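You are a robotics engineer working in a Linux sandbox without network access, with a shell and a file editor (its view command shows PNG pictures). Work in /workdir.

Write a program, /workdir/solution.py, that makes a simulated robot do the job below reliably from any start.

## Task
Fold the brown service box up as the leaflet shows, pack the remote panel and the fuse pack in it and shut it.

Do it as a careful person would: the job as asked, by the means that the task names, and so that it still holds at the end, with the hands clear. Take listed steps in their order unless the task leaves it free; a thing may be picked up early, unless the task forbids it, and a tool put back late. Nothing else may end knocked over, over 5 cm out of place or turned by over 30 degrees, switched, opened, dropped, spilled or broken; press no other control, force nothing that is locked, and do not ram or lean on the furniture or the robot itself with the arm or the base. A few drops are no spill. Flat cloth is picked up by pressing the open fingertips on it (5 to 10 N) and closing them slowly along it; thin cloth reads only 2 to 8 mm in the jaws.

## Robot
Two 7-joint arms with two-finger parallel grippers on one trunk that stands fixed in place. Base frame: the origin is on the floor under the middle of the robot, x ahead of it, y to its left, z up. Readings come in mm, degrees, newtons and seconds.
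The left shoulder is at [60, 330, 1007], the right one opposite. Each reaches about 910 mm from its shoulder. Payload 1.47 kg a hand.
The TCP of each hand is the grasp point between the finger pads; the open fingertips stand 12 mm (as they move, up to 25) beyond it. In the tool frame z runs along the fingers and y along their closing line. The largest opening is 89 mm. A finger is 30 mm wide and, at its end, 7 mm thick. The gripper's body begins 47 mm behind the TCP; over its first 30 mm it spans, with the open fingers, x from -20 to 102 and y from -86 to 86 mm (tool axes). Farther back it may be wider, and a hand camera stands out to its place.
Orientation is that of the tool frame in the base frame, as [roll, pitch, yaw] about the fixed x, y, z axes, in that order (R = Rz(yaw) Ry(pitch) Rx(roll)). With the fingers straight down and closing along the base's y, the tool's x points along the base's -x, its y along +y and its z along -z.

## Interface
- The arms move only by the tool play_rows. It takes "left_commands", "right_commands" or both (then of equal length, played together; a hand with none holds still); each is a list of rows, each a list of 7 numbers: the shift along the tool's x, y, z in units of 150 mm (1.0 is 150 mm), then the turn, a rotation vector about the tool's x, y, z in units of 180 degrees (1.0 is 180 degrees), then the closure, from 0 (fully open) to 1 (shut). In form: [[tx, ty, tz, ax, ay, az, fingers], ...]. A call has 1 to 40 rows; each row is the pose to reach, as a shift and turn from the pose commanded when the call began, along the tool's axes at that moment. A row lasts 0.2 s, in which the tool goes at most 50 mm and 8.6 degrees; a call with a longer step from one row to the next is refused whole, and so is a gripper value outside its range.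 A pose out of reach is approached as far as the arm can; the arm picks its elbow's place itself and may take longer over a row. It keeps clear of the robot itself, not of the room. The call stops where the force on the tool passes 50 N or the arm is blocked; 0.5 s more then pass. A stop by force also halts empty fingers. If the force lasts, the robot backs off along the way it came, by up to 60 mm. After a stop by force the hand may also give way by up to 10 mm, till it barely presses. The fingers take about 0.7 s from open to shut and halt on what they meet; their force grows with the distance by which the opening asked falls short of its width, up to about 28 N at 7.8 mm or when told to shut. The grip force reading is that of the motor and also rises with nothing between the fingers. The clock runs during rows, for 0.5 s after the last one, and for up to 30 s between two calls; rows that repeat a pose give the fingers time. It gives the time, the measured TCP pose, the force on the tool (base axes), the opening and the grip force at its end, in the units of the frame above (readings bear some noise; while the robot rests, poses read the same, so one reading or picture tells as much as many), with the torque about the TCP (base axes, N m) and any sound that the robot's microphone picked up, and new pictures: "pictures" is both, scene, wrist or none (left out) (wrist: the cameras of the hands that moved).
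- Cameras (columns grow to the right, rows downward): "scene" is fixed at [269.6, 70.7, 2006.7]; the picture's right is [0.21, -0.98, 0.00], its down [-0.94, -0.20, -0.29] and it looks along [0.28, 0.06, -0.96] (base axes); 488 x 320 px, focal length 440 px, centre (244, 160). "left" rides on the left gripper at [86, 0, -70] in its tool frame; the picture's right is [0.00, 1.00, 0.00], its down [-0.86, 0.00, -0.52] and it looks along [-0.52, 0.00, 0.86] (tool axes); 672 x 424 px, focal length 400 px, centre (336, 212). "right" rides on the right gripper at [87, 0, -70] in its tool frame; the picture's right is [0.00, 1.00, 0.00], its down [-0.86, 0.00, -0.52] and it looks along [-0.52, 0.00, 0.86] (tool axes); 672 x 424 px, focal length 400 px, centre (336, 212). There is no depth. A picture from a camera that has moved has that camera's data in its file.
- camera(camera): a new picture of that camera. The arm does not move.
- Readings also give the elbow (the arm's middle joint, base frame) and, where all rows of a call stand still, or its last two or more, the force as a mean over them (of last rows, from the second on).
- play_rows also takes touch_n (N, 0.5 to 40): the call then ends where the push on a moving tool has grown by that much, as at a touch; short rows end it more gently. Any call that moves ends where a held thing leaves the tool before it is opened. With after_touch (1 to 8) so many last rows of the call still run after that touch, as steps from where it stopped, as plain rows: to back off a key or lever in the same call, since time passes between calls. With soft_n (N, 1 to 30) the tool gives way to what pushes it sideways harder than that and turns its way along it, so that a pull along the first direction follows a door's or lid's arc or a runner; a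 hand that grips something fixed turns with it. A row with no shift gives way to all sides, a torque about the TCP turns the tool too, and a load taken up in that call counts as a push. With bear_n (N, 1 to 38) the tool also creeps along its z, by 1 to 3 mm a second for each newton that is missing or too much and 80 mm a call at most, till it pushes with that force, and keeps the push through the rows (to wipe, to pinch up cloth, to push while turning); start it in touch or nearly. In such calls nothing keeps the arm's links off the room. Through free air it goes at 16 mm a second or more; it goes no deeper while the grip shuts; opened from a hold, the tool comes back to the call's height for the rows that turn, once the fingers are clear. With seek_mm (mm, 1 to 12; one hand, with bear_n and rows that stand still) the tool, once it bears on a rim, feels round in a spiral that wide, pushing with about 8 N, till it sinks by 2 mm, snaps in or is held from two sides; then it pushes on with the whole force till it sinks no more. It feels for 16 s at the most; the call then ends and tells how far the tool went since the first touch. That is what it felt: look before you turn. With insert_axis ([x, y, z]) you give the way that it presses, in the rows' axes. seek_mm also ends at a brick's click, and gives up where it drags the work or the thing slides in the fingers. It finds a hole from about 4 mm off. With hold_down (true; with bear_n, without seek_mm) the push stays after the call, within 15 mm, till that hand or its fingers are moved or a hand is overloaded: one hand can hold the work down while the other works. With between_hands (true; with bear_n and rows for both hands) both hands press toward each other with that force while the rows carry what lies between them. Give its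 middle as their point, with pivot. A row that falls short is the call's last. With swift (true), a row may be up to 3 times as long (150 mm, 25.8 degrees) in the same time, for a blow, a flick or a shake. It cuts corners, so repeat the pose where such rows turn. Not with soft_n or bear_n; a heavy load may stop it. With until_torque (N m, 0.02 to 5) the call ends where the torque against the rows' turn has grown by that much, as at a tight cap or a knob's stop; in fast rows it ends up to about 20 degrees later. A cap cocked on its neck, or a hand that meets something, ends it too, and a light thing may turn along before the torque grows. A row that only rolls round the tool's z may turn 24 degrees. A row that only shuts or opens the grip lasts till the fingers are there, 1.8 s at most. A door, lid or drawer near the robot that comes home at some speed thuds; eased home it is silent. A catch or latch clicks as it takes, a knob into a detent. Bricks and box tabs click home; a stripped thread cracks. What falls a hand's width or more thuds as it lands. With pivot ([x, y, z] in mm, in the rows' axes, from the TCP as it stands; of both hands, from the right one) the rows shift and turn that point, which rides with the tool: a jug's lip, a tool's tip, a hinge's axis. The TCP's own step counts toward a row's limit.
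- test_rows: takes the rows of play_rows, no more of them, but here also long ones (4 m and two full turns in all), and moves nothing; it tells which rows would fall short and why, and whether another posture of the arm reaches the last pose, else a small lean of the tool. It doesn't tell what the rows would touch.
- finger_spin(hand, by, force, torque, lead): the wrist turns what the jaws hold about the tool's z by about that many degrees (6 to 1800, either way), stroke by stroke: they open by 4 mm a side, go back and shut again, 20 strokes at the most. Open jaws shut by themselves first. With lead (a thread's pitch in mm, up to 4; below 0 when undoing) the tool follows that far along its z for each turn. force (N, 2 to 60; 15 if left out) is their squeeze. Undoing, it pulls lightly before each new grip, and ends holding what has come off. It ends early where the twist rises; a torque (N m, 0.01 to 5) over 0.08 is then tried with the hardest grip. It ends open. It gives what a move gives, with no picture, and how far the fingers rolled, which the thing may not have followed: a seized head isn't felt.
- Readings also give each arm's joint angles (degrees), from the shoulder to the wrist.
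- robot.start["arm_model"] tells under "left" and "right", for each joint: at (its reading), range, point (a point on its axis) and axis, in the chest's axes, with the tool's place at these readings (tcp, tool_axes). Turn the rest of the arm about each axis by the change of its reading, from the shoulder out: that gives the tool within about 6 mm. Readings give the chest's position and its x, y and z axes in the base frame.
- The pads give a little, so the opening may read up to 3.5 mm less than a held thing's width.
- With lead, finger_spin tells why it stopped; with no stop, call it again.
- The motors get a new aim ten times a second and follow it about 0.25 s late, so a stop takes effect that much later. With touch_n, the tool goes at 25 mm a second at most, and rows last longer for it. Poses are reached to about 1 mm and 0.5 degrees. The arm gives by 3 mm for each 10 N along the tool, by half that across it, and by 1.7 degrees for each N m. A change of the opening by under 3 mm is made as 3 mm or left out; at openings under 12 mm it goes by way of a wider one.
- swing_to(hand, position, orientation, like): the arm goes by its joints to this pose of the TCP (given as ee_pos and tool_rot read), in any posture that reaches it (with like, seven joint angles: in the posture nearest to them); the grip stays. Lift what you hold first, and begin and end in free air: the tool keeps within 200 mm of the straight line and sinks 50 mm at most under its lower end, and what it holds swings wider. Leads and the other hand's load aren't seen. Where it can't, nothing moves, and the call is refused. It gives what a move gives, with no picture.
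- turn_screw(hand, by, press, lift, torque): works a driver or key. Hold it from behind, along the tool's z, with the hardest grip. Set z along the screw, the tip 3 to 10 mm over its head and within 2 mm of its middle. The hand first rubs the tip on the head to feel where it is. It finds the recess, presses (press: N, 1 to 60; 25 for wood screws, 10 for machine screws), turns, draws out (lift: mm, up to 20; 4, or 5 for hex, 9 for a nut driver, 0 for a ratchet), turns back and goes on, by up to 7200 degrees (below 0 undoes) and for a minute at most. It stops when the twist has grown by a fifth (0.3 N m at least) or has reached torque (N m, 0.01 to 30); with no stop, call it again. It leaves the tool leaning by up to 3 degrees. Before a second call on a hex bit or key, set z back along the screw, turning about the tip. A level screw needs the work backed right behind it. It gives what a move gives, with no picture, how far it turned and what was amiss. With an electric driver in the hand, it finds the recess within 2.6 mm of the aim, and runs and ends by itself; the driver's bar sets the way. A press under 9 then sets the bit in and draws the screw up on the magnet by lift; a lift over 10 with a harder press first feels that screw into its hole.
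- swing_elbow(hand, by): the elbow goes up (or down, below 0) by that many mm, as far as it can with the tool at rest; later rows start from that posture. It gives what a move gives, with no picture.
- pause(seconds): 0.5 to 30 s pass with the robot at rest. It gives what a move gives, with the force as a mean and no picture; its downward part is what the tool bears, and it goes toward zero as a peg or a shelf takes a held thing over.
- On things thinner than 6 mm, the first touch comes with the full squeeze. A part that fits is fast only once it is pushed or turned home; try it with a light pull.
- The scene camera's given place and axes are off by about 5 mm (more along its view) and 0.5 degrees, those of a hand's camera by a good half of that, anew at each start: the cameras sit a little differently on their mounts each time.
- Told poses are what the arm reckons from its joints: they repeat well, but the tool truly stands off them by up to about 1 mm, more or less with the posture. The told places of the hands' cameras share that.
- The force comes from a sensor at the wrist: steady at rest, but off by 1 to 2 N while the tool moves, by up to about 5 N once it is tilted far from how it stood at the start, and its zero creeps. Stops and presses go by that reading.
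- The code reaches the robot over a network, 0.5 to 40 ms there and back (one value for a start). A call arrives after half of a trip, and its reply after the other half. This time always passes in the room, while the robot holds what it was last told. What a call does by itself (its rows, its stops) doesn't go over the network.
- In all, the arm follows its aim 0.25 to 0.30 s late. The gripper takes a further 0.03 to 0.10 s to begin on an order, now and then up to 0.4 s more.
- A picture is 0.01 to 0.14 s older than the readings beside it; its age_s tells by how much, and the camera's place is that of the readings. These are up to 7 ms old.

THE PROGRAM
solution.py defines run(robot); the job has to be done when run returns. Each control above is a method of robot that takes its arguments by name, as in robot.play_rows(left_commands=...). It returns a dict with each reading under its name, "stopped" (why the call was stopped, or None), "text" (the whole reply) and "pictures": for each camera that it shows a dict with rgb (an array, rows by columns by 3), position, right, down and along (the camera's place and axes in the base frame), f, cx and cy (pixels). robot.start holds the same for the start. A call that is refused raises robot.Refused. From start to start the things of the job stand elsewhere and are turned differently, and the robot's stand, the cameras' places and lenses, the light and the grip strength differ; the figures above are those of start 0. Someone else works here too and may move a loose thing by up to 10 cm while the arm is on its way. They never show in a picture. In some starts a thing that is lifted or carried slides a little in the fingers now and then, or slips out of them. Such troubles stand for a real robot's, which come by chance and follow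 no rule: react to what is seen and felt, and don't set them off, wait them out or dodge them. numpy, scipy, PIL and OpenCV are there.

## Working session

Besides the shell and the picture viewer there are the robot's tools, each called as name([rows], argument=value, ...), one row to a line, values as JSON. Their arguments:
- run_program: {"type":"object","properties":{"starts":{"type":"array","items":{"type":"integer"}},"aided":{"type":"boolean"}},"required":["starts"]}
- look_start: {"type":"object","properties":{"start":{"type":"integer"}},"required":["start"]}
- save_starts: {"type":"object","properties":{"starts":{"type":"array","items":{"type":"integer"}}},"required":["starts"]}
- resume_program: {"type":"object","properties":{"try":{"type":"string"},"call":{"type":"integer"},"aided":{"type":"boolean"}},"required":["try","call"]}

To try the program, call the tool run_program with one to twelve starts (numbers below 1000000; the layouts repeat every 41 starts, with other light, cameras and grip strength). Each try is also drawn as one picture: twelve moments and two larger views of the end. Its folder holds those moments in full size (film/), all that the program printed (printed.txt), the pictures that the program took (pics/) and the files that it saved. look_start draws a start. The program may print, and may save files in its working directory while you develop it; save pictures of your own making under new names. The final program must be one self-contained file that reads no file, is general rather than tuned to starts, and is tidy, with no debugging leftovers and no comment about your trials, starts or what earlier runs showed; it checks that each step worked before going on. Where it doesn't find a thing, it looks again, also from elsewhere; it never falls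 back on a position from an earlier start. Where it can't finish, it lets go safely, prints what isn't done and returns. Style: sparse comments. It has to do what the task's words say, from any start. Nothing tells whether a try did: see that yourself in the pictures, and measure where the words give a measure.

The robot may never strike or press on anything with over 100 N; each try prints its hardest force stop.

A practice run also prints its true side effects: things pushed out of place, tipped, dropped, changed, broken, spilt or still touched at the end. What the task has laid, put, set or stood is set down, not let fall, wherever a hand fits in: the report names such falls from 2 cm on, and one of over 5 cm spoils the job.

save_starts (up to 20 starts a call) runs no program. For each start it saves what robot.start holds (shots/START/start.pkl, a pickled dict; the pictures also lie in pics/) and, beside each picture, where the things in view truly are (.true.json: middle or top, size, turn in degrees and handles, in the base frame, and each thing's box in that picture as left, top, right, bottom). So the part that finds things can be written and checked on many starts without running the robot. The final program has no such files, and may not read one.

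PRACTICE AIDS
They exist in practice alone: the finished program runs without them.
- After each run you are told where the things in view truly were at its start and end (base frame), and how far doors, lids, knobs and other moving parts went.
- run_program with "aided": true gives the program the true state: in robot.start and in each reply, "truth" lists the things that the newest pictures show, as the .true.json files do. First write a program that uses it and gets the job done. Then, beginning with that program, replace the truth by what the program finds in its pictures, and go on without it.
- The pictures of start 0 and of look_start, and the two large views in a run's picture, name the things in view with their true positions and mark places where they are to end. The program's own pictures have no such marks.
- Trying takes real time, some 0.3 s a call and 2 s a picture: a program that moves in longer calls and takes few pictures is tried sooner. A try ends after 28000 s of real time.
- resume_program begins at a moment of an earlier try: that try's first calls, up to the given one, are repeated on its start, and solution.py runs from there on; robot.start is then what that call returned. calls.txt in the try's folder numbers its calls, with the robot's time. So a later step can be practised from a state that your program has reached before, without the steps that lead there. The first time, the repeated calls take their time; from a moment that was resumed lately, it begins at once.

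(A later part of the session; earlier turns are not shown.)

```bash
cd /workdir && wc -l src/*.py tools/* && cat src/core.py
```

```text
## Context 2
Wrist->TCP 246 along tool + 76 lateral; upper arm 297, forearm 351. Natural hand pose: camera on top, leaning 35-50deg to own side (slim -x side down).
Wings/flap: raise back wall first (step 6), then press lid flat again on table and crease wings/flap there. Ears only need ~155-165 (set 75-88). Flap needs F finger as shoehorn.
Leaflet corner can be 10-30mm from the blank (starts 2,3,9,17,40).
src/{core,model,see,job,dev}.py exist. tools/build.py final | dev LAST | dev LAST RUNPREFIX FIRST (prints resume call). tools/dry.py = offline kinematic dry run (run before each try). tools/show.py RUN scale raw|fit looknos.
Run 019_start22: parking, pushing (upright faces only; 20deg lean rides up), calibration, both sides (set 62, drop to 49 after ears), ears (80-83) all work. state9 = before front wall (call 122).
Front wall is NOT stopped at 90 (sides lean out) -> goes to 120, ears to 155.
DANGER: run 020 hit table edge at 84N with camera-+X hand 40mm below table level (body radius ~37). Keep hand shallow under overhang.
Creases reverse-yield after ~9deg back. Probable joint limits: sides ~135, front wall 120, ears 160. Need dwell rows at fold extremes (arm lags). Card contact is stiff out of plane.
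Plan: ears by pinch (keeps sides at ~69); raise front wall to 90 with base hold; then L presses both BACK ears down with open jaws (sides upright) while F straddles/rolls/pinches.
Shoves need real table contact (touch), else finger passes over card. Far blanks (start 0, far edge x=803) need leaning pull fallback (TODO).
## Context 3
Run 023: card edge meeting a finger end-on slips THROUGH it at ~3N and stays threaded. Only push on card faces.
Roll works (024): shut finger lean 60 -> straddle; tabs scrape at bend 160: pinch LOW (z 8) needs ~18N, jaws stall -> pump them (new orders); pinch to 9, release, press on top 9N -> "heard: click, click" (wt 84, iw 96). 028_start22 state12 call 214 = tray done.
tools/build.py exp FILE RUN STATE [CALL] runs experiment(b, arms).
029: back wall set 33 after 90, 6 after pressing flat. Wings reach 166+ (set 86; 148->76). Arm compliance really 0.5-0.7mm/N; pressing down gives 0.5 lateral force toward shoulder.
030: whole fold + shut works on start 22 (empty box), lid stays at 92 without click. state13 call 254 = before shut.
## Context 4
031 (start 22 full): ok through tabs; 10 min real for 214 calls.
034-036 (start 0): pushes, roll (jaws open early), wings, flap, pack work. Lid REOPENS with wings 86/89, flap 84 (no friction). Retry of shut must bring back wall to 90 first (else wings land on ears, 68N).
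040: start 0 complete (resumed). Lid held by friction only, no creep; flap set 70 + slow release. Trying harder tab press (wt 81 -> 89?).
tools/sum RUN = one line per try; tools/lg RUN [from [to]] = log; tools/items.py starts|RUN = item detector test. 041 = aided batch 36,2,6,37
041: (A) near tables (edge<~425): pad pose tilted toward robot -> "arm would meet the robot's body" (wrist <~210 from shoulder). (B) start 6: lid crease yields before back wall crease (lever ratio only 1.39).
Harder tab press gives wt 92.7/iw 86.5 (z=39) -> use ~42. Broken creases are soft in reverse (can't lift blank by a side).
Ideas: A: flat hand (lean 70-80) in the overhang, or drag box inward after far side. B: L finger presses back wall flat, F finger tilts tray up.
  298 src/core.py
   95 src/dev.py
  728 src/job.py
   74 src/model.py
  304 src/see.py
   31 tools/L.py
   13 tools/build.py
   42 tools/dry.py
   29 tools/items.py
    2 tools/last
    4 tools/lg
   83 tools/lib0.py
   12 tools/mont.py
   24 tools/plan.py
   13 tools/rect.py
    8 tools/show.py
    3 tools/snaps
   25 tools/sum
 1788 total
"""Fold the service box as its leaflet shows, pack the remote panel and the fuse pack, shut it."""
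import re
from collections import namedtuple
from contextlib import suppress
from functools import partial
from heapq import heappop, heappush
from itertools import count, product

import cv2
import numpy as np
from scipy.spatial.transform import Rotation

TABLE = 740.0
UP = np.array([0.0, 0.0, 1.0])
DOWN = -UP
HANDS = ("left", "right")
JAW = 89.0
CAMERA_AT = np.array([86.0, 0.0, -70.0])
CAMERA_TILT = 31.0
WRIST = (76.0, 246.0)
ARM = 638.0

Pose = namedtuple("Pose", "p R gap")


class Failed(Exception):
    """A step did not work and could not be put right."""


def unit(v):
    v = np.asarray(v, float)
    return v / np.linalg.norm(v)


def sin(degrees):
    return np.sin(np.radians(degrees))


def cos(degrees):
    return np.cos(np.radians(degrees))


def tan(degrees):
    return np.tan(np.radians(degrees))


def wrap(degrees, period=360.0):
    return (degrees + period / 2) % period - period / 2


def heading(v):
    return float(np.degrees(np.arctan2(v[1], v[0])))


def level(degrees):
    return np.array([cos(degrees), sin(degrees), 0.0])


def turn(rotvec):
    return Rotation.from_rotvec(rotvec).as_matrix()


def rotvec(R):
    return Rotation.from_matrix(R).as_rotvec()


def axes(z, x):
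    """Tool axes with the fingers along z and the camera as nearly as possible towards x."""
    z = unit(z)
    x = unit(np.asarray(x, float) - z * np.dot(x, z))
    return np.column_stack([x, np.cross(z, x), z])


def tip_length(gap):
    return float(np.interp(gap, [0, 22, 44, 67, 89], [25.0, 25.0, 23.5, 19.5, 12.4]))


def lean_and_spin(R):
    axis = np.cross(DOWN, R[:, 2])
    size = np.linalg.norm(axis)
    lean = axis * np.arctan2(size, -R[2, 2]) / max(size, 1e-9)
    return lean, heading(turn(-lean) @ R[:, 0])


def between(a, b, t):
    """A pose on the way from a to b; the camera never swings through the robot's side, where the wrist ends."""
    (lean_a, spin_a), (lean_b, spin_b) = lean_and_spin(a.R), lean_and_spin(b.R)
    R = turn(lean_a + t * (lean_b - lean_a)) @ axes(DOWN, level(spin_a + t * (spin_b - spin_a)))
    return Pose(a.p + t * (b.p - a.p), R, a.gap + t * (b.gap - a.gap))


def lifted(pose, height):
    return pose._replace(p=pose.p + UP * height)


def looking(place, target, spin):
    """The tool pose whose camera looks from a place at a target, with the top of its picture at a heading."""
    up, _, along = axes(np.subtract(target, place), level(spin)).T
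    R = axes(sin(CAMERA_TILT) * up + cos(CAMERA_TILT) * along, up)
    return Pose(place - R @ CAMERA_AT, R, JAW)


class Frame:
    """A place on the table. With side -1 the y axis is mirrored."""

    def __init__(self, origin, yaw, side=1):
        self.origin = np.array([origin[0], origin[1], TABLE])
        self.yaw, self.side = yaw, side
        self.M = np.column_stack([level(yaw), side * level(yaw + 90), UP])

    def point(self, q):
        return self.origin + np.asarray(q, float) @ self.M.T

    def vector(self, v):
        return np.asarray(v, float) @ self.M.T

    def local(self, p):
        return (np.asarray(p, float) - self.origin) @ self.M

    def moved(self, shift, angle=0.0, about=(0, 0, 0)):
        """This frame, turned about one of its own points and then shifted in base axes."""
        turned = Frame((0, 0), self.yaw + angle, self.side)
        return Frame(self.point(about) + shift - turned.vector(about), turned.yaw, self.side)

    def tip(self, q, z=DOWN, x=(1, 0, 0), gap=0.0):
        """The tool pose that puts the middle between the fingertips at q."""
        R = axes(self.vector(z), self.vector(x))
        return Pose(self.point(q) - R[:, 2] * tip_length(gap), R, gap)


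class Chain:
    """An arm's joints, used to choose a posture with the elbow up and the wrist in mid range."""

    REST = np.radians([25, 5, 0, 110, 0, 70, 0])
    PULL = np.array([0.2, 0.3, 1.0, 0.2, 0.5, 0.2, 0.3])

    def __init__(self, model, chest):
        self.at = np.radians(model["at"])
        self.range = np.radians(model["range"])
        self.points = np.array(model["point"]) + chest
        self.axes = [unit(a) for a in model["axis"]]
        self.tcp = np.array(model["tcp"]) + chest
        self.tool = np.array(model["tool_axes"]).T
        self.shoulder = self.points[0]

    def forward(self, q):
        R, shift, joint_axes, joint_points = np.eye(3), np.zeros(3), [], []
        for axis, point, angle in zip(self.axes, self.points, q - self.at):
            joint_axes.append(R @ axis)
            joint_points.append(R @ point + shift)
            step = turn(axis * angle)
            shift = shift + R @ (point - step @ point)
            R = R @ step
        return R @ self.tcp + shift, R @ self.tool, np.array(joint_axes), np.array(joint_points)

    def posture(self, pose):
        q = self.REST.copy()
        for i in range(80):
            p, R, joint_axes, joint_points = self.forward(q)
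            error = np.r_[(pose.p - p) / 300, rotvec(pose.R @ R.T)]
            J = np.vstack([np.cross(joint_axes, p - joint_points).T / 300, joint_axes.T])
            inverse = J.T @ np.linalg.inv(J @ J.T + 1e-3 * np.eye(6))
            step = inverse @ error
            if i < 65:
                step += 0.5 * (np.eye(7) - inverse @ J) @ (self.PULL * (self.REST - q))
            step *= min(1.0, 0.3 / (np.abs(step).max() + 1e-9))
            q = np.clip(q + step, self.range[:, 0] + 0.05, self.range[:, 1] - 0.05)
        return np.degrees(q)


class Arms:
    """Moves the hands through poses in the base frame and keeps track of what was commanded."""

    def __init__(self, robot):
        self.robot = robot
        self.reply = robot.start
        self.clicks = 0
        chest = np.array(robot.start["chest position"])
        self.chain = {h: Chain(robot.start["arm_model"][h], chest) for h in HANDS}
        self.aim = {h: self.measured(h) for h in HANDS}

    def measured(self, hand):
        R = Rotation.from_euler("xyz", self.reply[hand + "_tool_rot"], degrees=True).as_matrix()
        return Pose(np.array(self.reply[hand + "_ee_pos"]), R, self.width(hand))

    def width(self, hand):
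        return float(np.clip(self.reply[hand + "_grip_width"], 0, JAW))

    def force(self, hand):
        return np.array(self.reply[hand + "_force"])

    def settle(self, hand):
        self.aim[hand] = self.measured(hand)._replace(gap=self.aim[hand].gap)

    def shifted(self, hand, by, gap=None):
        pose = self.aim[hand]
        return Pose(pose.p + by, pose.R, pose.gap if gap is None else gap)

    def steps(self, ways, speed):
        """Cuts the ways into rows; the hands reach their n-th poses together."""
        last = {h: self.aim[h] for h in ways}
        rows = {h: [] for h in ways}
        for i in range(max(map(len, ways.values()))):
            goal = {h: way[min(i, len(way) - 1)] for h, way in ways.items()}
            parts = 1
            for h in ways:
                (lean_a, spin_a), (lean_b, spin_b) = lean_and_spin(last[h].R), lean_and_spin(goal[h].R)
                angle = np.degrees(np.linalg.norm(lean_b - lean_a)) + abs(spin_b - spin_a)
                parts = max(parts, np.linalg.norm(goal[h].p - last[h].p) / speed, angle / 8,
                            abs(goal[h].gap - last[h].gap) / 24)
            parts = int(np.ceil(parts - 1e-6))
            for h in ways:
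                rows[h] += [between(last[h], goal[h], k / parts) for k in range(1, parts + 1)]
            last = goal
        return rows

    def play(self, rows, **options):
        commands = {}
        for h, poses in rows.items():
            p, R, _ = self.aim[h]
            commands[h + "_commands"] = [[*map(float, R.T @ (q.p - p) / 150), *map(float, rotvec(R.T @ q.R) / np.pi),
                                          float(np.clip(1 - q.gap / JAW, 0, 1))] for q in poses]
        self.reply = self.robot.play_rows(**commands, **options)
        self.clicks += self.reply["text"].count("click")
        for h, poses in rows.items():
            self.aim[h] = poses[-1]
            off = np.linalg.norm(self.measured(h).p - self.aim[h].p)
            twist = np.degrees(np.linalg.norm(rotvec(self.measured(h).R.T @ self.aim[h].R)))
            free = np.linalg.norm(self.force(h)) < 4 or f"{h} hand out of reach" in self.reply["text"]
            if self.reply["stopped"] or free and (off > 2 or twist > 2):
                self.settle(h)
        return self.reply["stopped"]

    def move(self, ways, speed=40.0, loaded=False, **options):
        """Tells of a stop by touch or by a lost load. Card that springs from the jaws is no reason to stop."""
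        rows = self.steps(ways, speed)
        first, total = 0, max(map(len, rows.values()))
        while first < total:
            stop = self.play({h: poses[first:first + 40] for h, poses in rows.items()}, **options)
            if not stop:
                first += 40
            elif "touch_n" in options or loaded and "left the tool" in stop:
                return stop
            elif "left the tool" in stop:
                row = re.search(r"stopped in row (\d+)", self.reply["text"])
                first = min(first + (int(row[1]) if row else 40), total) - 1
            else:
                raise Failed(stop)
        return None

    def go(self, hand, *way, **options):
        return self.move({hand: way}, **options)

    def reaches(self, hand, pose):
        x, y, z = (pose.p - self.chain[hand].shoulder) @ pose.R
        return np.hypot(np.hypot(x, y) - WRIST[0], z - WRIST[1]) < ARM

    def outward(self, hand, point):
        return level(heading(point - self.chain[hand].shoulder))

    def swing(self, hand, pose):
        orientation = Rotation.from_matrix(pose.R).as_euler("xyz", degrees=True)
        self.reply = self.robot.swing_to(hand=hand, position=pose.p.tolist(), orientation=orientation.tolist(),
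                                         like=self.chain[hand].posture(pose).tolist())
        self.settle(hand)

    def straighten(self, hand):
        """In free air, brings an arm whose joints have wandered back to its easy posture."""
        if np.abs(self.chain[hand].posture(self.aim[hand]) - self.reply[hand + "_joint angles"]).max() > 40:
            with suppress(self.robot.Refused):
                self.swing(hand, self.aim[hand])

    def press(self, hand, newtons):
        """Bears down and keeps that push. The arm yields outwards under load, so it is aimed a little inwards."""
        pose = self.aim[hand]
        way = unit(DOWN - 0.25 * self.outward(hand, pose.p))
        self.go(hand, *[pose] * 5, bear_n=newtons, hold_down=True, insert_axis=(pose.R.T @ way).tolist())
        self.aim[hand] = self.shifted(hand, self.measured(hand).p - pose.p + way * 0.5 * newtons)

    def withdraw(self):
        """Draws each hand that is near the table back along its fingers, then up."""
        for hand in HANDS:
            if self.aim[hand].p[2] < TABLE + 200:
                back = self.aim[hand].R[:, 2] * -50
                self.go(hand, self.shifted(hand, back), self.shifted(hand, back + UP * 110), speed=15)

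    def give_up(self):
        """Sets down what is held and takes the hands clear."""
        for hand in HANDS:
            with suppress(Failed, self.robot.Refused):
                if self.width(hand) > max(self.aim[hand].gap + 2, 35):
                    self.go(hand, self.shifted(hand, DOWN * (self.aim[hand].p[2] - TABLE - 25)), touch_n=4)
                self.go(hand, *[self.shifted(hand, UP, min(self.width(hand) + 12, JAW))] * 4)
        with suppress(Failed, self.robot.Refused):
            self.withdraw()

    def picture(self, camera):
        return self.robot.camera(camera=camera)["pictures"][camera]
```

```bash
cd /workdir && cat src/model.py && cat src/dev.py && cat tools/build.py
```

```text
CARD = 2.8
BALANCE = np.array([0.0, 61.0, 0.0])
GYRATION = 135.0

Panel = namedtuple("Panel", "parent hinge outward outline")


def lay_out_blank():
    """The flat blank about the middle of its base: x away from the robot, y towards the lid."""

    def panel(parent, hinge, outward, outline):
        return Panel(parent, np.r_[hinge, CARD / 2], np.r_[outward, 0.0], np.array(outline, float))

    def both(*half):
        return [*half, *[(-x, y) for x, y in reversed(half)]]

    panels = {
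        "base": panel(None, (0, 0), (1, 0), both((81.5, -81.5), (81.5, 81.5))),
        "front wall": panel("base", (0, -81.5), (0, -1), both((83, -81.5), (83, -130.6))),
        "wall top": panel("front wall", (0, -130.6), (0, -1), both((79, -130.6), (79, -137.5))),
        "inner wall": panel("wall top", (0, -137.5), (0, -1), both(
            (79, -137.5), (76, -183.5), (61, -183.5), (61, -186.5), (29, -186.5), (29, -183.5))),
        "back wall": panel("base", (0, 81.5), (0, 1), both((82, 81.5), (82, 130.5))),
        "lid": panel("back wall", (0, 130.5), (0, 1), both((77.5, 130.5), (77.5, 283.4))),
        "flap": panel("lid", (0, 283.4), (0, 1), both((72, 283.4), (60, 323.5))),
    }
    for name, s in (("far", 1), ("near", -1)):
        flip = np.array([s, 1])
        panels[name + " side"] = panel("base", (81.5 * s, 0), (s, 0), flip * [
            (81.5, -78.3), (131, -78.3), (131, 78.3), (81.5, 78.3)])
        panels[name + " front ear"] = panel(name + " side", (81.5 * s, -78.3), (0, -1), flip * [
            (84.5, -78.3), (84.5, -137.5), (120, -137.5), (129, -117), (129, -78.3)])
        panels[name + " back ear"] = panel(name + " side", (81.5 * s, 78.3), (0, 1), flip * [
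            (84.5, 78.3), (84.5, 133.5), (119.5, 133.5), (129, 113), (129, 78.3)])
        panels[name + " wing"] = panel("lid", (77 * s, 220), (s, 0), flip * [
            (77, 137), (86, 139), (95, 145), (103, 154), (111, 166), (118, 180), (118, 260), (77, 276)])
    return panels


PANELS = lay_out_blank()


class Box:
    """Where the box stands and how far each crease is folded, in degrees."""

    def __init__(self, frame, angles=None):
        self.frame = frame
        self.angles = {**dict.fromkeys(PANELS, 0.0), **(angles or {})}

    def folded(self, angles):
        return Box(self.frame, {**self.angles, **angles})

    def placings(self):
        """For each panel the turn and shift that take it from the flat blank to its place in the box's frame."""
        placings = {None: (np.eye(3), np.zeros(3))}
        for name, panel in PANELS.items():
            R, shift = placings[panel.parent]
            step = turn(np.cross(DOWN, panel.outward) * np.radians(self.angles[name]))
            placings[name] = R @ step, shift + R @ (panel.hinge - step @ panel.hinge)
        return placings

    def outside(self, name, x, y):
        """Where a point of the blank's underside now is, and the direction in which a push there folds its panel."""
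        R, shift = self.placings()[name]
        return R @ (x, y, 0) + shift, R[:, 2]

    def rim(self):
        """Points along the edges of all panels, in the base frame."""
        placings, points = self.placings(), []
        for name, panel in PANELS.items():
            R, shift = placings[name]
            corners = np.pad(panel.outline, ((0, 0), (0, 1))) @ R.T + shift
            points += list(np.linspace(corners, np.roll(corners, 1, axis=0), 8))
        return self.frame.point(np.vstack(points))


import json, pickle, traceback, sys
LOG = open("log.txt", "w")
def log(*a):
    print(*a, file=LOG); LOG.flush()
def r0(v, n=0): return " ".join(f"{x:.{n}f}" for x in np.ravel(v))
SHORT = {"front wall": "fw", "wall top": "wt", "inner wall": "iw", "back wall": "bw", "lid": "lid", "flap": "flap", "far side": "Fs", "near side": "Ns",
         "far front ear": "Ffe", "near front ear": "Nfe", "far back ear": "Fbe", "near back ear": "Nbe", "far wing": "Fw", "near wing": "Nw"}
class Spy:
    def __init__(s, robot):
        s.r = robot; s.Refused = robot.Refused; s.n = STATE["n"] if STATE else 0; s.start = dict(robot.start); s.bench = None; s.truth = {}; s.shown = {}
        if STATE: s.start.update(arm_model=STATE["arm_model"], **{"chest position": STATE["chest"]})
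        s.note(s.start)
    def note(s, rep):
        for t in rep.get("truth") or []: s.truth[t["name"].replace("brown service box ", "")] = t
    def angles(s):
        side = s.bench.box.frame.side if s.bench.box else 1
        out = {}
        for k, t in s.truth.items():
            if "now" in t:
                k = k.replace("right", "far" if side > 0 else "near").replace("left", "near" if side > 0 else "far").replace("lid ", "")
                if k in SHORT: out[k] = t["now"]
        return out
    def __getattr__(s, name):
        def call(**kw):
            rep = getattr(s.r, name)(**kw); s.n += 1; s.note(rep)
            if name == "camera": return rep
            f = sys._getframe(1)
            while f.f_code.co_name in ("play", "move", "go", "press", "swing"): f = f.f_back
            line = f"{s.n} {f.f_code.co_name}"
            for h in HANDS:
                if h + "_commands" in kw or kw.get("hand") == h:
                    R = Rotation.from_euler("xyz", rep[h + "_tool_rot"], degrees=True).as_matrix(); w = rep[h + "_grip_width"]
                    p = np.array(rep[h + "_ee_pos"]) + R[:, 2] * tip_length(w)
                    line += f" {h[0]}({r0(s.bench.box.frame.local(p) if s.bench.box else p)}) g{w:.0f}"
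                    if np.linalg.norm(rep[h + "_force"]) > 2.5: line += f" F({r0(rep[h + '_force'])})"
                    if rep[h + "_grip_force"] > 3 and w > 1: line += f" G{rep[h + '_grip_force']:.0f}"
                    q = rep[h + "_joint angles"]
                    if abs(q[2]) > 50 or abs(q[4]) > 120 or abs(q[6]) > 155: line += f" q({r0(q)})"
            for k, v in s.angles().items():
                if abs(v - s.shown.get(k, 0)) > 1.5: line += f" {SHORT[k]}={v:.0f}"; s.shown[k] = v
            b = s.truth.get("brown service box")
            if b and abs(b["tilt"] - s.shown.get("tilt", 0)) >= 2: line += f" tilt={b['tilt']}"; s.shown["tilt"] = b["tilt"]
            extra = [l for l in rep["text"].split("\n") if not any(l.startswith(k) for k in ("time_s", "left_", "right_", "chest", "truth", "left joints", "right joints")) and l.strip()]
            extra = " | ".join(extra)
            if f.f_code.co_name != "views" or "q(" in line or "short" in extra or rep["stopped"]: log(line, extra[:400])
            return rep
        return call
def fr(f): return f and [f.origin.tolist(), float(f.yaw), f.side]
def dump(spy, b):
    return dict(n=spy.n, arm_model=spy.start["arm_model"], chest=spy.start["chest position"], edge=fr(b.edge), box=b.box and [fr(b.box.frame), {k: float(v) for k, v in b.box.angles.items()}],
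                items={k.name: fr(v) for k, v in b.items.items()}, clicks=b.arms.clicks, mounts={h: m.tolist() for h, m in b.mounts.items()})
def run(robot):
    spy = Spy(robot); b = spy.bench = Bench(spy); spy.Refused = robot.Refused
    if STATE:
        b.edge = Frame(*STATE["edge"]); b.box = Box(Frame(*STATE["box"][0]), STATE["box"][1])
        b.items = {i: Frame(*STATE["items"][i.name]) for i in ITEMS if i.name in STATE["items"]}
        b.arms.clicks = STATE.get("clicks", 0)
        for h in HANDS: b.mounts[h][:] = STATE["mounts"][h]
    views0, locate0, looks = b.views, b.locate, []
    def views(poses):
        out = views0(poses)
        for i, v in enumerate(out): v.n = spy.n - len(out) + i + 1
        looks.append(dict(n=[(v.hand, v.n) for v in out], hands={h: tuple(b.arms.measured(h)) for h in HANDS}, state=dump(spy, b), truth=dict(spy.truth), angles=spy.angles()))
        return out
    def locate(vs, creases=()):
        ok = locate0(vs, creases); t = spy.truth.get("brown service box"); f = b.box.frame
        line = f"  LOOK {vs[0].n} {ok} q={fit_box(vs, b.box, creases)[1]:.2f} at {r0(f.origin[:2], 1)} {wrap(f.yaw):.1f}"
        if t: line += f" err {r0((f.origin - t['centre'])[:2], 1)} {wrap(f.yaw - t['yaw'], 180):.1f}"
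        if creases or sys._getframe(1).f_code.co_name != "look": log(line, f"edge {b.edge.origin[0]:.0f}/{b.edge.yaw:.1f}" * (not creases), " ".join(f"{SHORT[c]}={b.box.angles[c]:.0f}" + (f"/{spy.angles().get(c, -99):.0f}" if t else "") for c in creases))
        return ok
    b.views, b.locate = views, locate
    move0 = b.arms.move
    def move(ways, **k):
        f = sys._getframe(1)
        while f.f_code.co_name in ("move", "go"): f = f.f_back
        every, cams = SNAP.get(f.f_code.co_name, (0, ""))
        if not every or "touch_n" in k or "bear_n" in k: return move0(ways, **k)
        for i in range(0, max(map(len, ways.values())), every):
            r = move0({h: w[i:i + every] or w[-1:] for h, w in ways.items()}, **k); n = spy.n
            for c in cams.split(): cv2.imwrite(f"s{n}{c[0]}.jpg", b.arms.picture(c)["rgb"][:, :, ::-1])
            if r: return r
    b.arms.move = move
    try:
        for i, (name, step) in list(enumerate(plan_steps(b)))[FIRST:LAST + 1]:
            json.dump(dump(spy, b), open(f"state{i}.json", "w"), default=lambda a: a.tolist()); log(f"== {i} {name} (call {spy.n})")
            step()
        json.dump(dump(spy, b), open(f"state{i + 1}.json", "w"), default=lambda a: a.tolist()); log(f"== {i + 1} END (call {spy.n})")
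        if LAST > 90 and spy.truth:
            for k in range(2): spy.pause(seconds=30)
            b.look()
    except Exception as e:
        log(traceback.format_exc()[-500:]); print("FAILED", name, e)
    pickle.dump(looks, open("looks.pkl", "wb"))
import sys,json,glob,os
# build.py final | dev LAST | dev LAST RUNPREFIX FIRST | exp FILE RUNPREFIX STATE CALL
src="\n\n".join(open(f'/workdir/src/{f}.py').read() for f in('core','model','see','job'))
if sys.argv[1]!='final':
    state,first,last=None,0,sys.argv[2]
    if len(sys.argv)>3:
        d=glob.glob(f'/workdir/runs/{sys.argv[3]}*')[0]; first=int(sys.argv[4]); state=json.load(open(f'{d}/state{first}.json'))
        if len(sys.argv)>5: state['n']=int(sys.argv[5])
        print('resume',d.split('/')[-1],state['n'])
    if sys.argv[1]=='exp':
        src+="\n"+open(sys.argv[2]).read()+f"\ndef plan_steps(b): return [('exp',lambda:experiment(b,b.arms))]*{first+1}\n"; last=first
    src+=open('/workdir/src/dev.py').read()+f"\nSTATE={state!r}\nFIRST={first}\nSNAP={os.environ.get('SNAP','dict()')}\nLAST={last}\n"
open('/workdir/solution.py','w').write(src); compile(src,'s','exec')
```

```bash
cd /workdir && sed -n 1,370p src/job.py
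```

```text
OVERHANG_AT = 40.0
WING_SPAN = (78.5, 95.0)

Shove = namedtuple("Shove", "spot push fingers frames")


class Bench:
    """What is known of the table, the box and the items, and the looks that keep it current."""

    def __init__(self, robot):
        self.arms = Arms(robot)
        self.mounts = {hand: np.zeros(6) for hand in HANDS}
        self.edge = None
        self.box = None
        self.items = {}

    @property
    def lid_hand(self):
        return "left" if self.box.frame.side > 0 else "right"

    @property
    def front_hand(self):
        return "right" if self.box.frame.side > 0 else "left"

    def own_end(self, hand):
        return 1 if hand == self.lid_hand else -1

    def workplace(self, frame):
        """The nearest place at the table's edge where both hands reach all of the box."""
        limit = np.interp(self.edge.origin[0], [430, 490], [20, -60])
        along = np.clip(self.edge.local(frame.origin)[1] * frame.side, -110, limit) * frame.side
        return Frame(self.edge.point((OVERHANG_AT, along, 0)), self.edge.yaw, frame.side)

    def at_workplace(self, frame, slack=1.0):
        ends = np.array([(0, -185, 0), (0, 280, 0)])
        errors = self.workplace(frame).local(frame.point(ends)) - ends
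        return bool((np.abs(errors[:, :2]) < slack * np.array([(8, 25), (13, 25)])).all())

    def views(self, poses):
        self.arms.move({hand: [pose, pose] for hand, pose in poses.items()})
        for hand in poses:
            self.arms.straighten(hand)
        hands = {hand: self.arms.measured(hand) for hand in HANDS}
        return [View(hand, self.arms.picture(hand), hands, self.mounts[hand]) for hand in poses]

    def overhead(self, x, y, height=520.0, spin=0.0):
        return looking(np.array([x, y, TABLE + height]), (x, y, TABLE), spin)

    def rest(self, *hands):
        self.arms.move({hand: [self.overhead(520, 520 if hand == "left" else -520, 460)] for hand in hands})

    def survey(self):
        self.arms.move({hand: [self.arms.shifted(hand, UP * 60)] for hand in HANDS})
        for hand, y in zip(HANDS, (330, -230)):
            self.arms.swing(hand, self.overhead(520, y))
        views = []
        for x in (520, 450, 620):
            views += self.views({"left": self.overhead(x, 330), "right": self.overhead(x, -230)})
            self.edge = find_edge(views)
            if self.edge:
                break
        else:
            raise Failed("the table's edge was not found")
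        self.box = search_box(views, Box(Frame((550, 250), 0)), range(0, 360, 5))
        frame = self.box.frame
        if abs(wrap(frame.yaw - self.edge.yaw)) > 90:
            self.box = Box(Frame(frame.origin, wrap(frame.yaw + 180), -1))

    def locate(self, views, creases=()):
        """Updates the box from new views, searching the table if it has been moved. Tells whether it was found."""
        box, share = fit_box(views, self.box, creases)
        if share < 0.75:
            moved = search_box(views, self.box, self.box.frame.yaw + np.arange(-45, 46, 5))
            moved = search_box(views, moved, moved.frame.yaw + np.arange(-6, 7, 3))
            box, share = max((box, share), fit_box(views, moved, creases), key=lambda fit: fit[1])
        if share > 0.55:
            self.box = box
        return share > 0.55

    def look_down(self):
        for shift, height in ((0, 520), (120, 580), (-120, 580)):
            x, y, _ = self.box.frame.point(BALANCE)
            views = self.views({"left": self.overhead(max(x + 10, 460), y + shift, height)})
            if self.locate(views):
                self.edge = find_edge(views) or self.edge
                return views
        raise Failed("the box was not found")

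    def look(self, *unsure):
        """Looks at the box from both ends. The angles of the creases named are searched for afresh."""
        frame, poses = self.box.frame, {}
        end = 230 if self.box.angles["flap"] else 300
        aside = 150 * np.sign(490 - frame.origin[0]) * (self.box.angles["lid"] > 60)
        for shift in (0, 50, -50):
            for hand, y, aim in ((self.front_hand, -170, -10), (self.lid_hand, end, 40 if aside else 130)):
                spin = heading(frame.vector((0, aim - y, 0)))
                poses[hand] = looking(frame.point((aside + shift, y, 380)), frame.point((0, aim, 0)), spin)
            views = self.views(poses)
            creases = [name for name, angle in self.box.angles.items()
                       if (angle or name in unsure) and name not in ("wall top", "inner wall")]
            if unsure:
                self.locate(views)
            for name in unsure * 2:
                self.box = search_angle(views, self.box, name)
            if self.locate(views, creases):
                return views
        raise Failed("the box was not found in the shape expected")

    def calibrate(self, hand):
        """Sees the flat blank with the wrist at three turns, which tells how the camera sits on its mount."""
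        side = 1 if hand == "left" else -1
        for _ in range(3):
            x, y, _ = self.box.frame.point(BALANCE)
            place = np.array([np.clip(x + 30, 420, 520), y + 70 * side, TABLE + 400])
            views = [self.views({hand: looking(place, (x, y, TABLE), spin * side)})[0] for spin in (60, -10, -90)]
            self.locate(views[-1:])
            box, share = fit_box(views, self.box, calibrate=True)
            if share > 0.8:
                self.box = box
                return self.rest(hand)
            self.mounts[hand][:] = 0
        raise Failed(f"the {hand} camera's pictures do not agree")


class Shifter:
    """Pushes the flat blank by its edges until it overhangs the table, so that fingers can get under it."""

    EDGES = (((77, -166, 0), (-1, 0.06, 0)), ((129, -98, 0), (-1, 0, 0)), ((131, -20, 0), (-1, 0, 0)),
             ((118, 225, 0), (-1, 0, 0)), ((66, 304, 0), (-0.96, -0.29, 0)))

    def __init__(self, bench):
        self.bench, self.arms = bench, bench.arms

    def errors(self, frame):
        goal = self.bench.workplace(frame)
        depth, along, _ = goal.local(frame.point(BALANCE)) - BALANCE
        return depth, along, wrap(goal.yaw - frame.yaw)

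    def options(self, frame):
        goal, shares = self.bench.workplace(frame), np.linspace(0, 1, 5)
        depth, along, twist = self.errors(frame)

        def straight(shift, angle):
            return [frame.moved(t * shift, min(2 * t, 1) * angle, BALANCE) for t in shares]

        def across(shift, angle, fingers):
            edge = -np.sign(shift @ frame.M[:, 0])
            return Shove((edge * 130, 57, 0), (-edge, -0.02, 0), fingers, straight(shift, angle))

        def lengthwise(shift, angle):
            end = -np.sign(shift @ frame.M[:, 1])
            return Shove((0, 323.5 if end > 0 else -186.5, 0), (0, -end, 0), 2, straight(shift, angle))

        if abs(twist) < min(8, abs(depth) / 4):
            yield across(goal.vector((-depth if depth < 70 else 30 - depth, 0, 0)), twist, 2)
        if 3 < depth < 60:
            yield across(frame.vector((-depth, 0, 0)), np.clip(twist, -depth / 20, depth / 20), 1)
        if abs(twist) < min(8, abs(along) / 12):
            yield lengthwise(goal.vector((0, -along, 0)), twist)
        for s in (1, -1):
            yield from (across(frame.vector((35 * s, 0, 0)), 0, fingers) for fingers in (1, 2))
            yield from (lengthwise(frame.vector((0, length * s, 0)), 0) for length in (60, 130, 220))
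            for spot, push in np.array(self.EDGES) * (s, 1, 1):
                lever = np.cross(spot - BALANCE, push)[2]
                centre = BALANCE + np.cross(UP, push) * GYRATION ** 2 / lever
                sense = np.sign(lever) * frame.side
                for angle in {10, 24, float(np.clip(twist * sense, 4, 32))}:
                    yield Shove(spot, push, 1, [frame.moved(0, t * angle * sense, centre) for t in shares])

    @staticmethod
    def hand(shove):
        x, y, _ = shove.frames[0].point(shove.spot)
        return "right" if y < 0 and x > 500 else "left"

    def pose(self, shove, frame, back=0):
        """The pushing faces stand upright, or they would ride up on the card."""
        spot, push, first = np.array(shove.spot), unit(shove.push), shove.frames[0]
        outward = first.M.T @ self.arms.outward(self.hand(shove), first.point(spot))
        if shove.fingers == 2:
            gap, lean, camera = 76, 3, push if push @ outward > 0.5 else -push
            middle = spot - 14.7 * push + 0.6 * UP
        else:
            gap, lean, camera = JAW, -5, max(np.cross(push, UP), np.cross(push, DOWN), key=outward.dot)
            middle = spot + 44.3 * push + 4.4 * UP
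        return frame.tip(middle - push * back, DOWN - push * tan(lean), camera, gap)

    def is_safe(self, shove, room):
        first, last = self.pose(shove, shove.frames[0], 9), self.pose(shove, shove.frames[-1])
        parts = np.vstack([block((-12, 9), (-68, 0, 68), (0,)), (62, 0, 0)])
        corners = np.pad(np.vstack([panel.outline for panel in PANELS.values()]), ((0, 0), (0, 1)))
        gaps = [room(frame.point(corners)).min() for frame in shove.frames]
        depths = [self.bench.edge.local(frame.point(BALANCE))[0] for frame in shove.frames]
        return (all(self.arms.reaches(self.hand(shove), pose) for pose in (first, last))
                and all(room(pose.p + parts @ pose.R.T).min() > 12 for pose in (first, last))
                and min(gaps) > min(gaps[0] - 3, 12) and depths[-1] > min(depths[0], (60, 40)[shove.fingers - 1]))

    def plan(self, room):
        """The first push of a short way to the goal, found by a best-first search."""
        order, seen = count(), set()
        queue = [(0, next(order), 0, ())]
        while queue and len(seen) < 400:
            _, _, cost, shoves = heappop(queue)
            frame = shoves[-1].frames[-1] if shoves else self.bench.box.frame
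            cell = (*np.round(frame.origin / 12), round(frame.yaw / 3), self.bench.at_workplace(frame, 0.7))
            if cell in seen or shoves and not self.is_safe(shoves[-1], room):
                continue
            if cell[-1]:
                return shoves[0]
            seen.add(cell)
            for shove in self.options(frame):
                total = cost + (1.4, 1.0)[shove.fingers - 1]
                left = np.sqrt(np.abs(self.errors(shove.frames[-1])) / (20, 100, 15)).sum()
                heappush(queue, (total + left, next(order), total, (*shoves, shove)))
        raise Failed("there is no way to push the flat box to the table's edge")

    def shove(self, shove):
        first, way = self.pose(shove, shove.frames[0], 9), [self.pose(shove, frame) for frame in shove.frames]
        hand = self.hand(shove)
        if hand == "right":
            self.bench.rest("left")
        inward = -self.arms.outward(hand, first.p)
        self.arms.go(hand, first._replace(p=first.p + inward * 50 + UP * 220), lifted(first, 32))
        touched = self.arms.go(hand, lifted(first, 5), lifted(first, 2), first, lifted(first, -2), touch_n=4)
        height = (self.arms.measured(hand).p - first.p)[2]
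        if height < 1.8:
            rubbing = height - 1 if touched else -1.5
            self.arms.go(hand, *[lifted(pose, rubbing) for pose in (first, *way)], speed=12)
            self.bench.box = Box(shove.frames[-1])
        back = -shove.frames[-1].vector(shove.push) * 5
        self.arms.go(hand, *[self.arms.shifted(hand, back + by) for by in (UP * 3, UP * 30, inward * 50 + UP * 220)])
        if hand == "right":
            self.bench.rest(hand)

    def to_edge(self):
        for _ in range(24):
            views = self.bench.look_down()
            if self.bench.at_workplace(self.bench.box.frame):
                return self.bench.rest("left")
            room = clearance(views, self.bench.edge, self.bench.box, ignore=24, assume_unseen=True)
            self.shove(self.plan(room))
        raise Failed("the flat box could not be brought to the table's edge")


class Folder:
    """Folds the creases. Card springs back by about half, so each is bent well past its right angle."""

    FINGERTIP = np.vstack([block((-14, 14), (-7, 7), (-0.5,)), block((-7, 7), (-14, 14), (-9.5,))])

    def __init__(self, bench):
        self.bench, self.arms = bench, bench.arms
        self.wing_bend = {"far wing": 167, "near wing": 158}

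    def slant(self, hand, lean, tilt=0, camera=1):
        """Tool axes in the box's frame: the hand leans to its own end and tilts away from the robot."""
        end = self.bench.own_end(hand)
        return axes((-tan(tilt), -end * tan(lean), -1), (0, -end * camera, 0))

    def finger(self, hand, point, push=DOWN, lean=40, **slant):
        """The pose in which the shut fingertips touch a surface at a point, pushing along its normal."""
        R, push = self.slant(hand, lean, **slant), np.asarray(push, float)
        corners = self.FINGERTIP @ R.T
        weights = np.exp(corners @ push / 2)
        touch = weights @ corners / weights.sum()
        touch += push * ((corners - touch) @ push).max()
        return self.bench.box.frame.tip(point - touch, R[:, 2], R[:, 0])

    def pad(self, hand, x, y, z):
        """The pose with the tip of the outer pad at a point, slanted so as to lift a lengthwise edge."""
        R, gap = self.slant(hand, 45, 28 * np.sign(x)), 50
        middle = np.array([x, y, z + 8]) - R[:, 1] * np.sign(R[0, 1] * x) * gap / 2
        return self.bench.box.frame.tip(middle, R[:, 2], R[:, 0], gap)

    def astride(self, y, z, lean, gap=0):
        """The pose with the jaws along the box in which the tip of the pad nearer to the lid stands at y, z."""
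        middle = np.array([0, y - gap / 2 * cos(lean), z - gap / 2 * sin(lean)])
        return self.bench.box.frame.tip(middle, (0, sin(lean), -cos(lean)), (1, 0, 0), gap)

    def hold_at(self, hand, pose, newtons):
        self.arms.go(hand, lifted(pose, 100), lifted(pose, 20), lifted(pose, 8), pose)
        self.arms.press(hand, newtons)

    def hold(self, hand, x, y, newtons=16, **slant):
        self.hold_at(hand, self.finger(hand, (x, y, CARD + 1), **slant), newtons)

    def let_go(self, *hands):
        self.arms.move({h: [self.arms.shifted(h, UP * z) for z in (8, 20, 90)] for h in hands})

    def drag(self, goal):
        """Slides the box by a side that stands."""
        hand, box = self.bench.front_hand, self.bench.box
        s, angle = (-1, box.angles["near side"]) if box.angles["near side"] > 40 else (1, box.angles["far side"])
        R = self.slant(hand, 15, s * (90 - angle))
        point = np.array([s * (81.5 + 22 * cos(angle)), 0, 22 * sin(angle)])

        def jaws(frame, gap, back=0):
            return frame.tip(point - R[:, 2] * back, R[:, 2], R[:, 0], gap)

        self.arms.go(hand, jaws(box.frame, 36, 120), jaws(box.frame, 36, 40))
        self.arms.go(hand, jaws(box.frame, 36), *[jaws(box.frame, 0)] * 3, *[jaws(goal, 0)] * 3, speed=15)
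        self.arms.go(hand, *[jaws(goal, 30)] * 3, jaws(goal, 30, 120), speed=20)
        self.bench.box = Box(goal, box.angles)
        self.bench.look()

    def square_up(self):
        bench = self.bench
        for _ in range(4):
            if bench.at_workplace(bench.box.frame, 1.3):
                return
            if bench.box.angles["far side"] > 40:
                self.drag(bench.workplace(bench.box.frame))
            else:
                bench.rest("right")
                Shifter(bench).to_edge()
        raise Failed("the box does not stay at the table's edge")

    def slide_in(self):
        bench = self.bench
        for _ in range(4):
            if 88 < bench.edge.local(bench.box.frame.origin)[0] < 130:
                return
            place = bench.workplace(bench.box.frame)
            self.drag(place.moved(place.vector((105 - OVERHANG_AT, 0, 0))))
        raise Failed("the box could not be slid onto the table")

    def fold(self, action, wanted, prepare=None):
        """Repeats an action until the cameras show each crease between its two angles."""
        for _ in range(4):
            (prepare or self.square_up)()
            try:
                action()
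                trouble = None
            except Failed as failure:
                trouble = str(failure)
                self.arms.withdraw()
            self.bench.box = self.bench.box.folded({name: np.mean(span) for name, span in wanted.items()})
            self.bench.look(*wanted)
            angles = self.bench.box.angles
            wrong = [f"the {name} stands at {angles[name]:.0f} degrees"
                     for name, (low, high) in wanted.items() if not low <= angles[name] <= high]
            if not wrong and not trouble:
                return
        raise Failed(trouble or ", ".join(wrong))

    def turn_in(self, hand, name, y, angle):
        """Bends a side or a wing inwards. The pad gets under a near edge from below the table's top."""
        x, edge = PANELS[name].hinge[0], np.abs(PANELS[name].outline[:, 0]).max()
        s, width, start = np.sign(x), edge - abs(x), self.bench.box.angles[name]
        away = y + 60 * self.bench.own_end(hand)
        if start > 22:
            entry = [(width + 8, away, 100), (width * cos(start) + 14, y, 60), (width * cos(start) + 14, y, 8)]
        else:
            entry = [(width + 20, away, 100), (width + 20, y, 10), (width + 20, y, -17), (width - 4, y, -17)]
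        if start > 22 or s < 0:
            self.arms.go(hand, *[self.pad(hand, x + s * out, along, up) for out, along, up in entry], speed=30)
        arc = [self.pad(hand, x + s * (width - 9) * cos(a), y, 1.4 + (width - 9) * sin(a))
               for a in np.linspace(max(14, start - 20), angle, 13)]
        self.arms.go(hand, *arc, arc[-1], speed=15)
        self.arms.go(hand, *arc[::-1][:6], self.pad(hand, x + s * 12, away, 100), speed=15)

    def far_side(self):
        """Pressing the overhang down rocks the far edge up."""
        hand, holder = self.bench.front_hand, self.bench.lid_hand
        if self.bench.box.angles["far side"] <= 22:
            rock = [self.finger(holder, (-112, 50, z)) for z in (70, 10, 3, -1, -5, -10)]
            self.arms.move({holder: rock, hand: [self.pad(hand, 148, -38, z) for z in (70, 20, 6)]})
            self.arms.go(hand, self.pad(hand, 122, -38, 6), speed=10)
            self.arms.go(holder, *rock[::-1])
        self.hold(holder, 20, 35, 18)
        self.turn_in(hand, "far side", -38, 134)
        self.let_go(holder)
```

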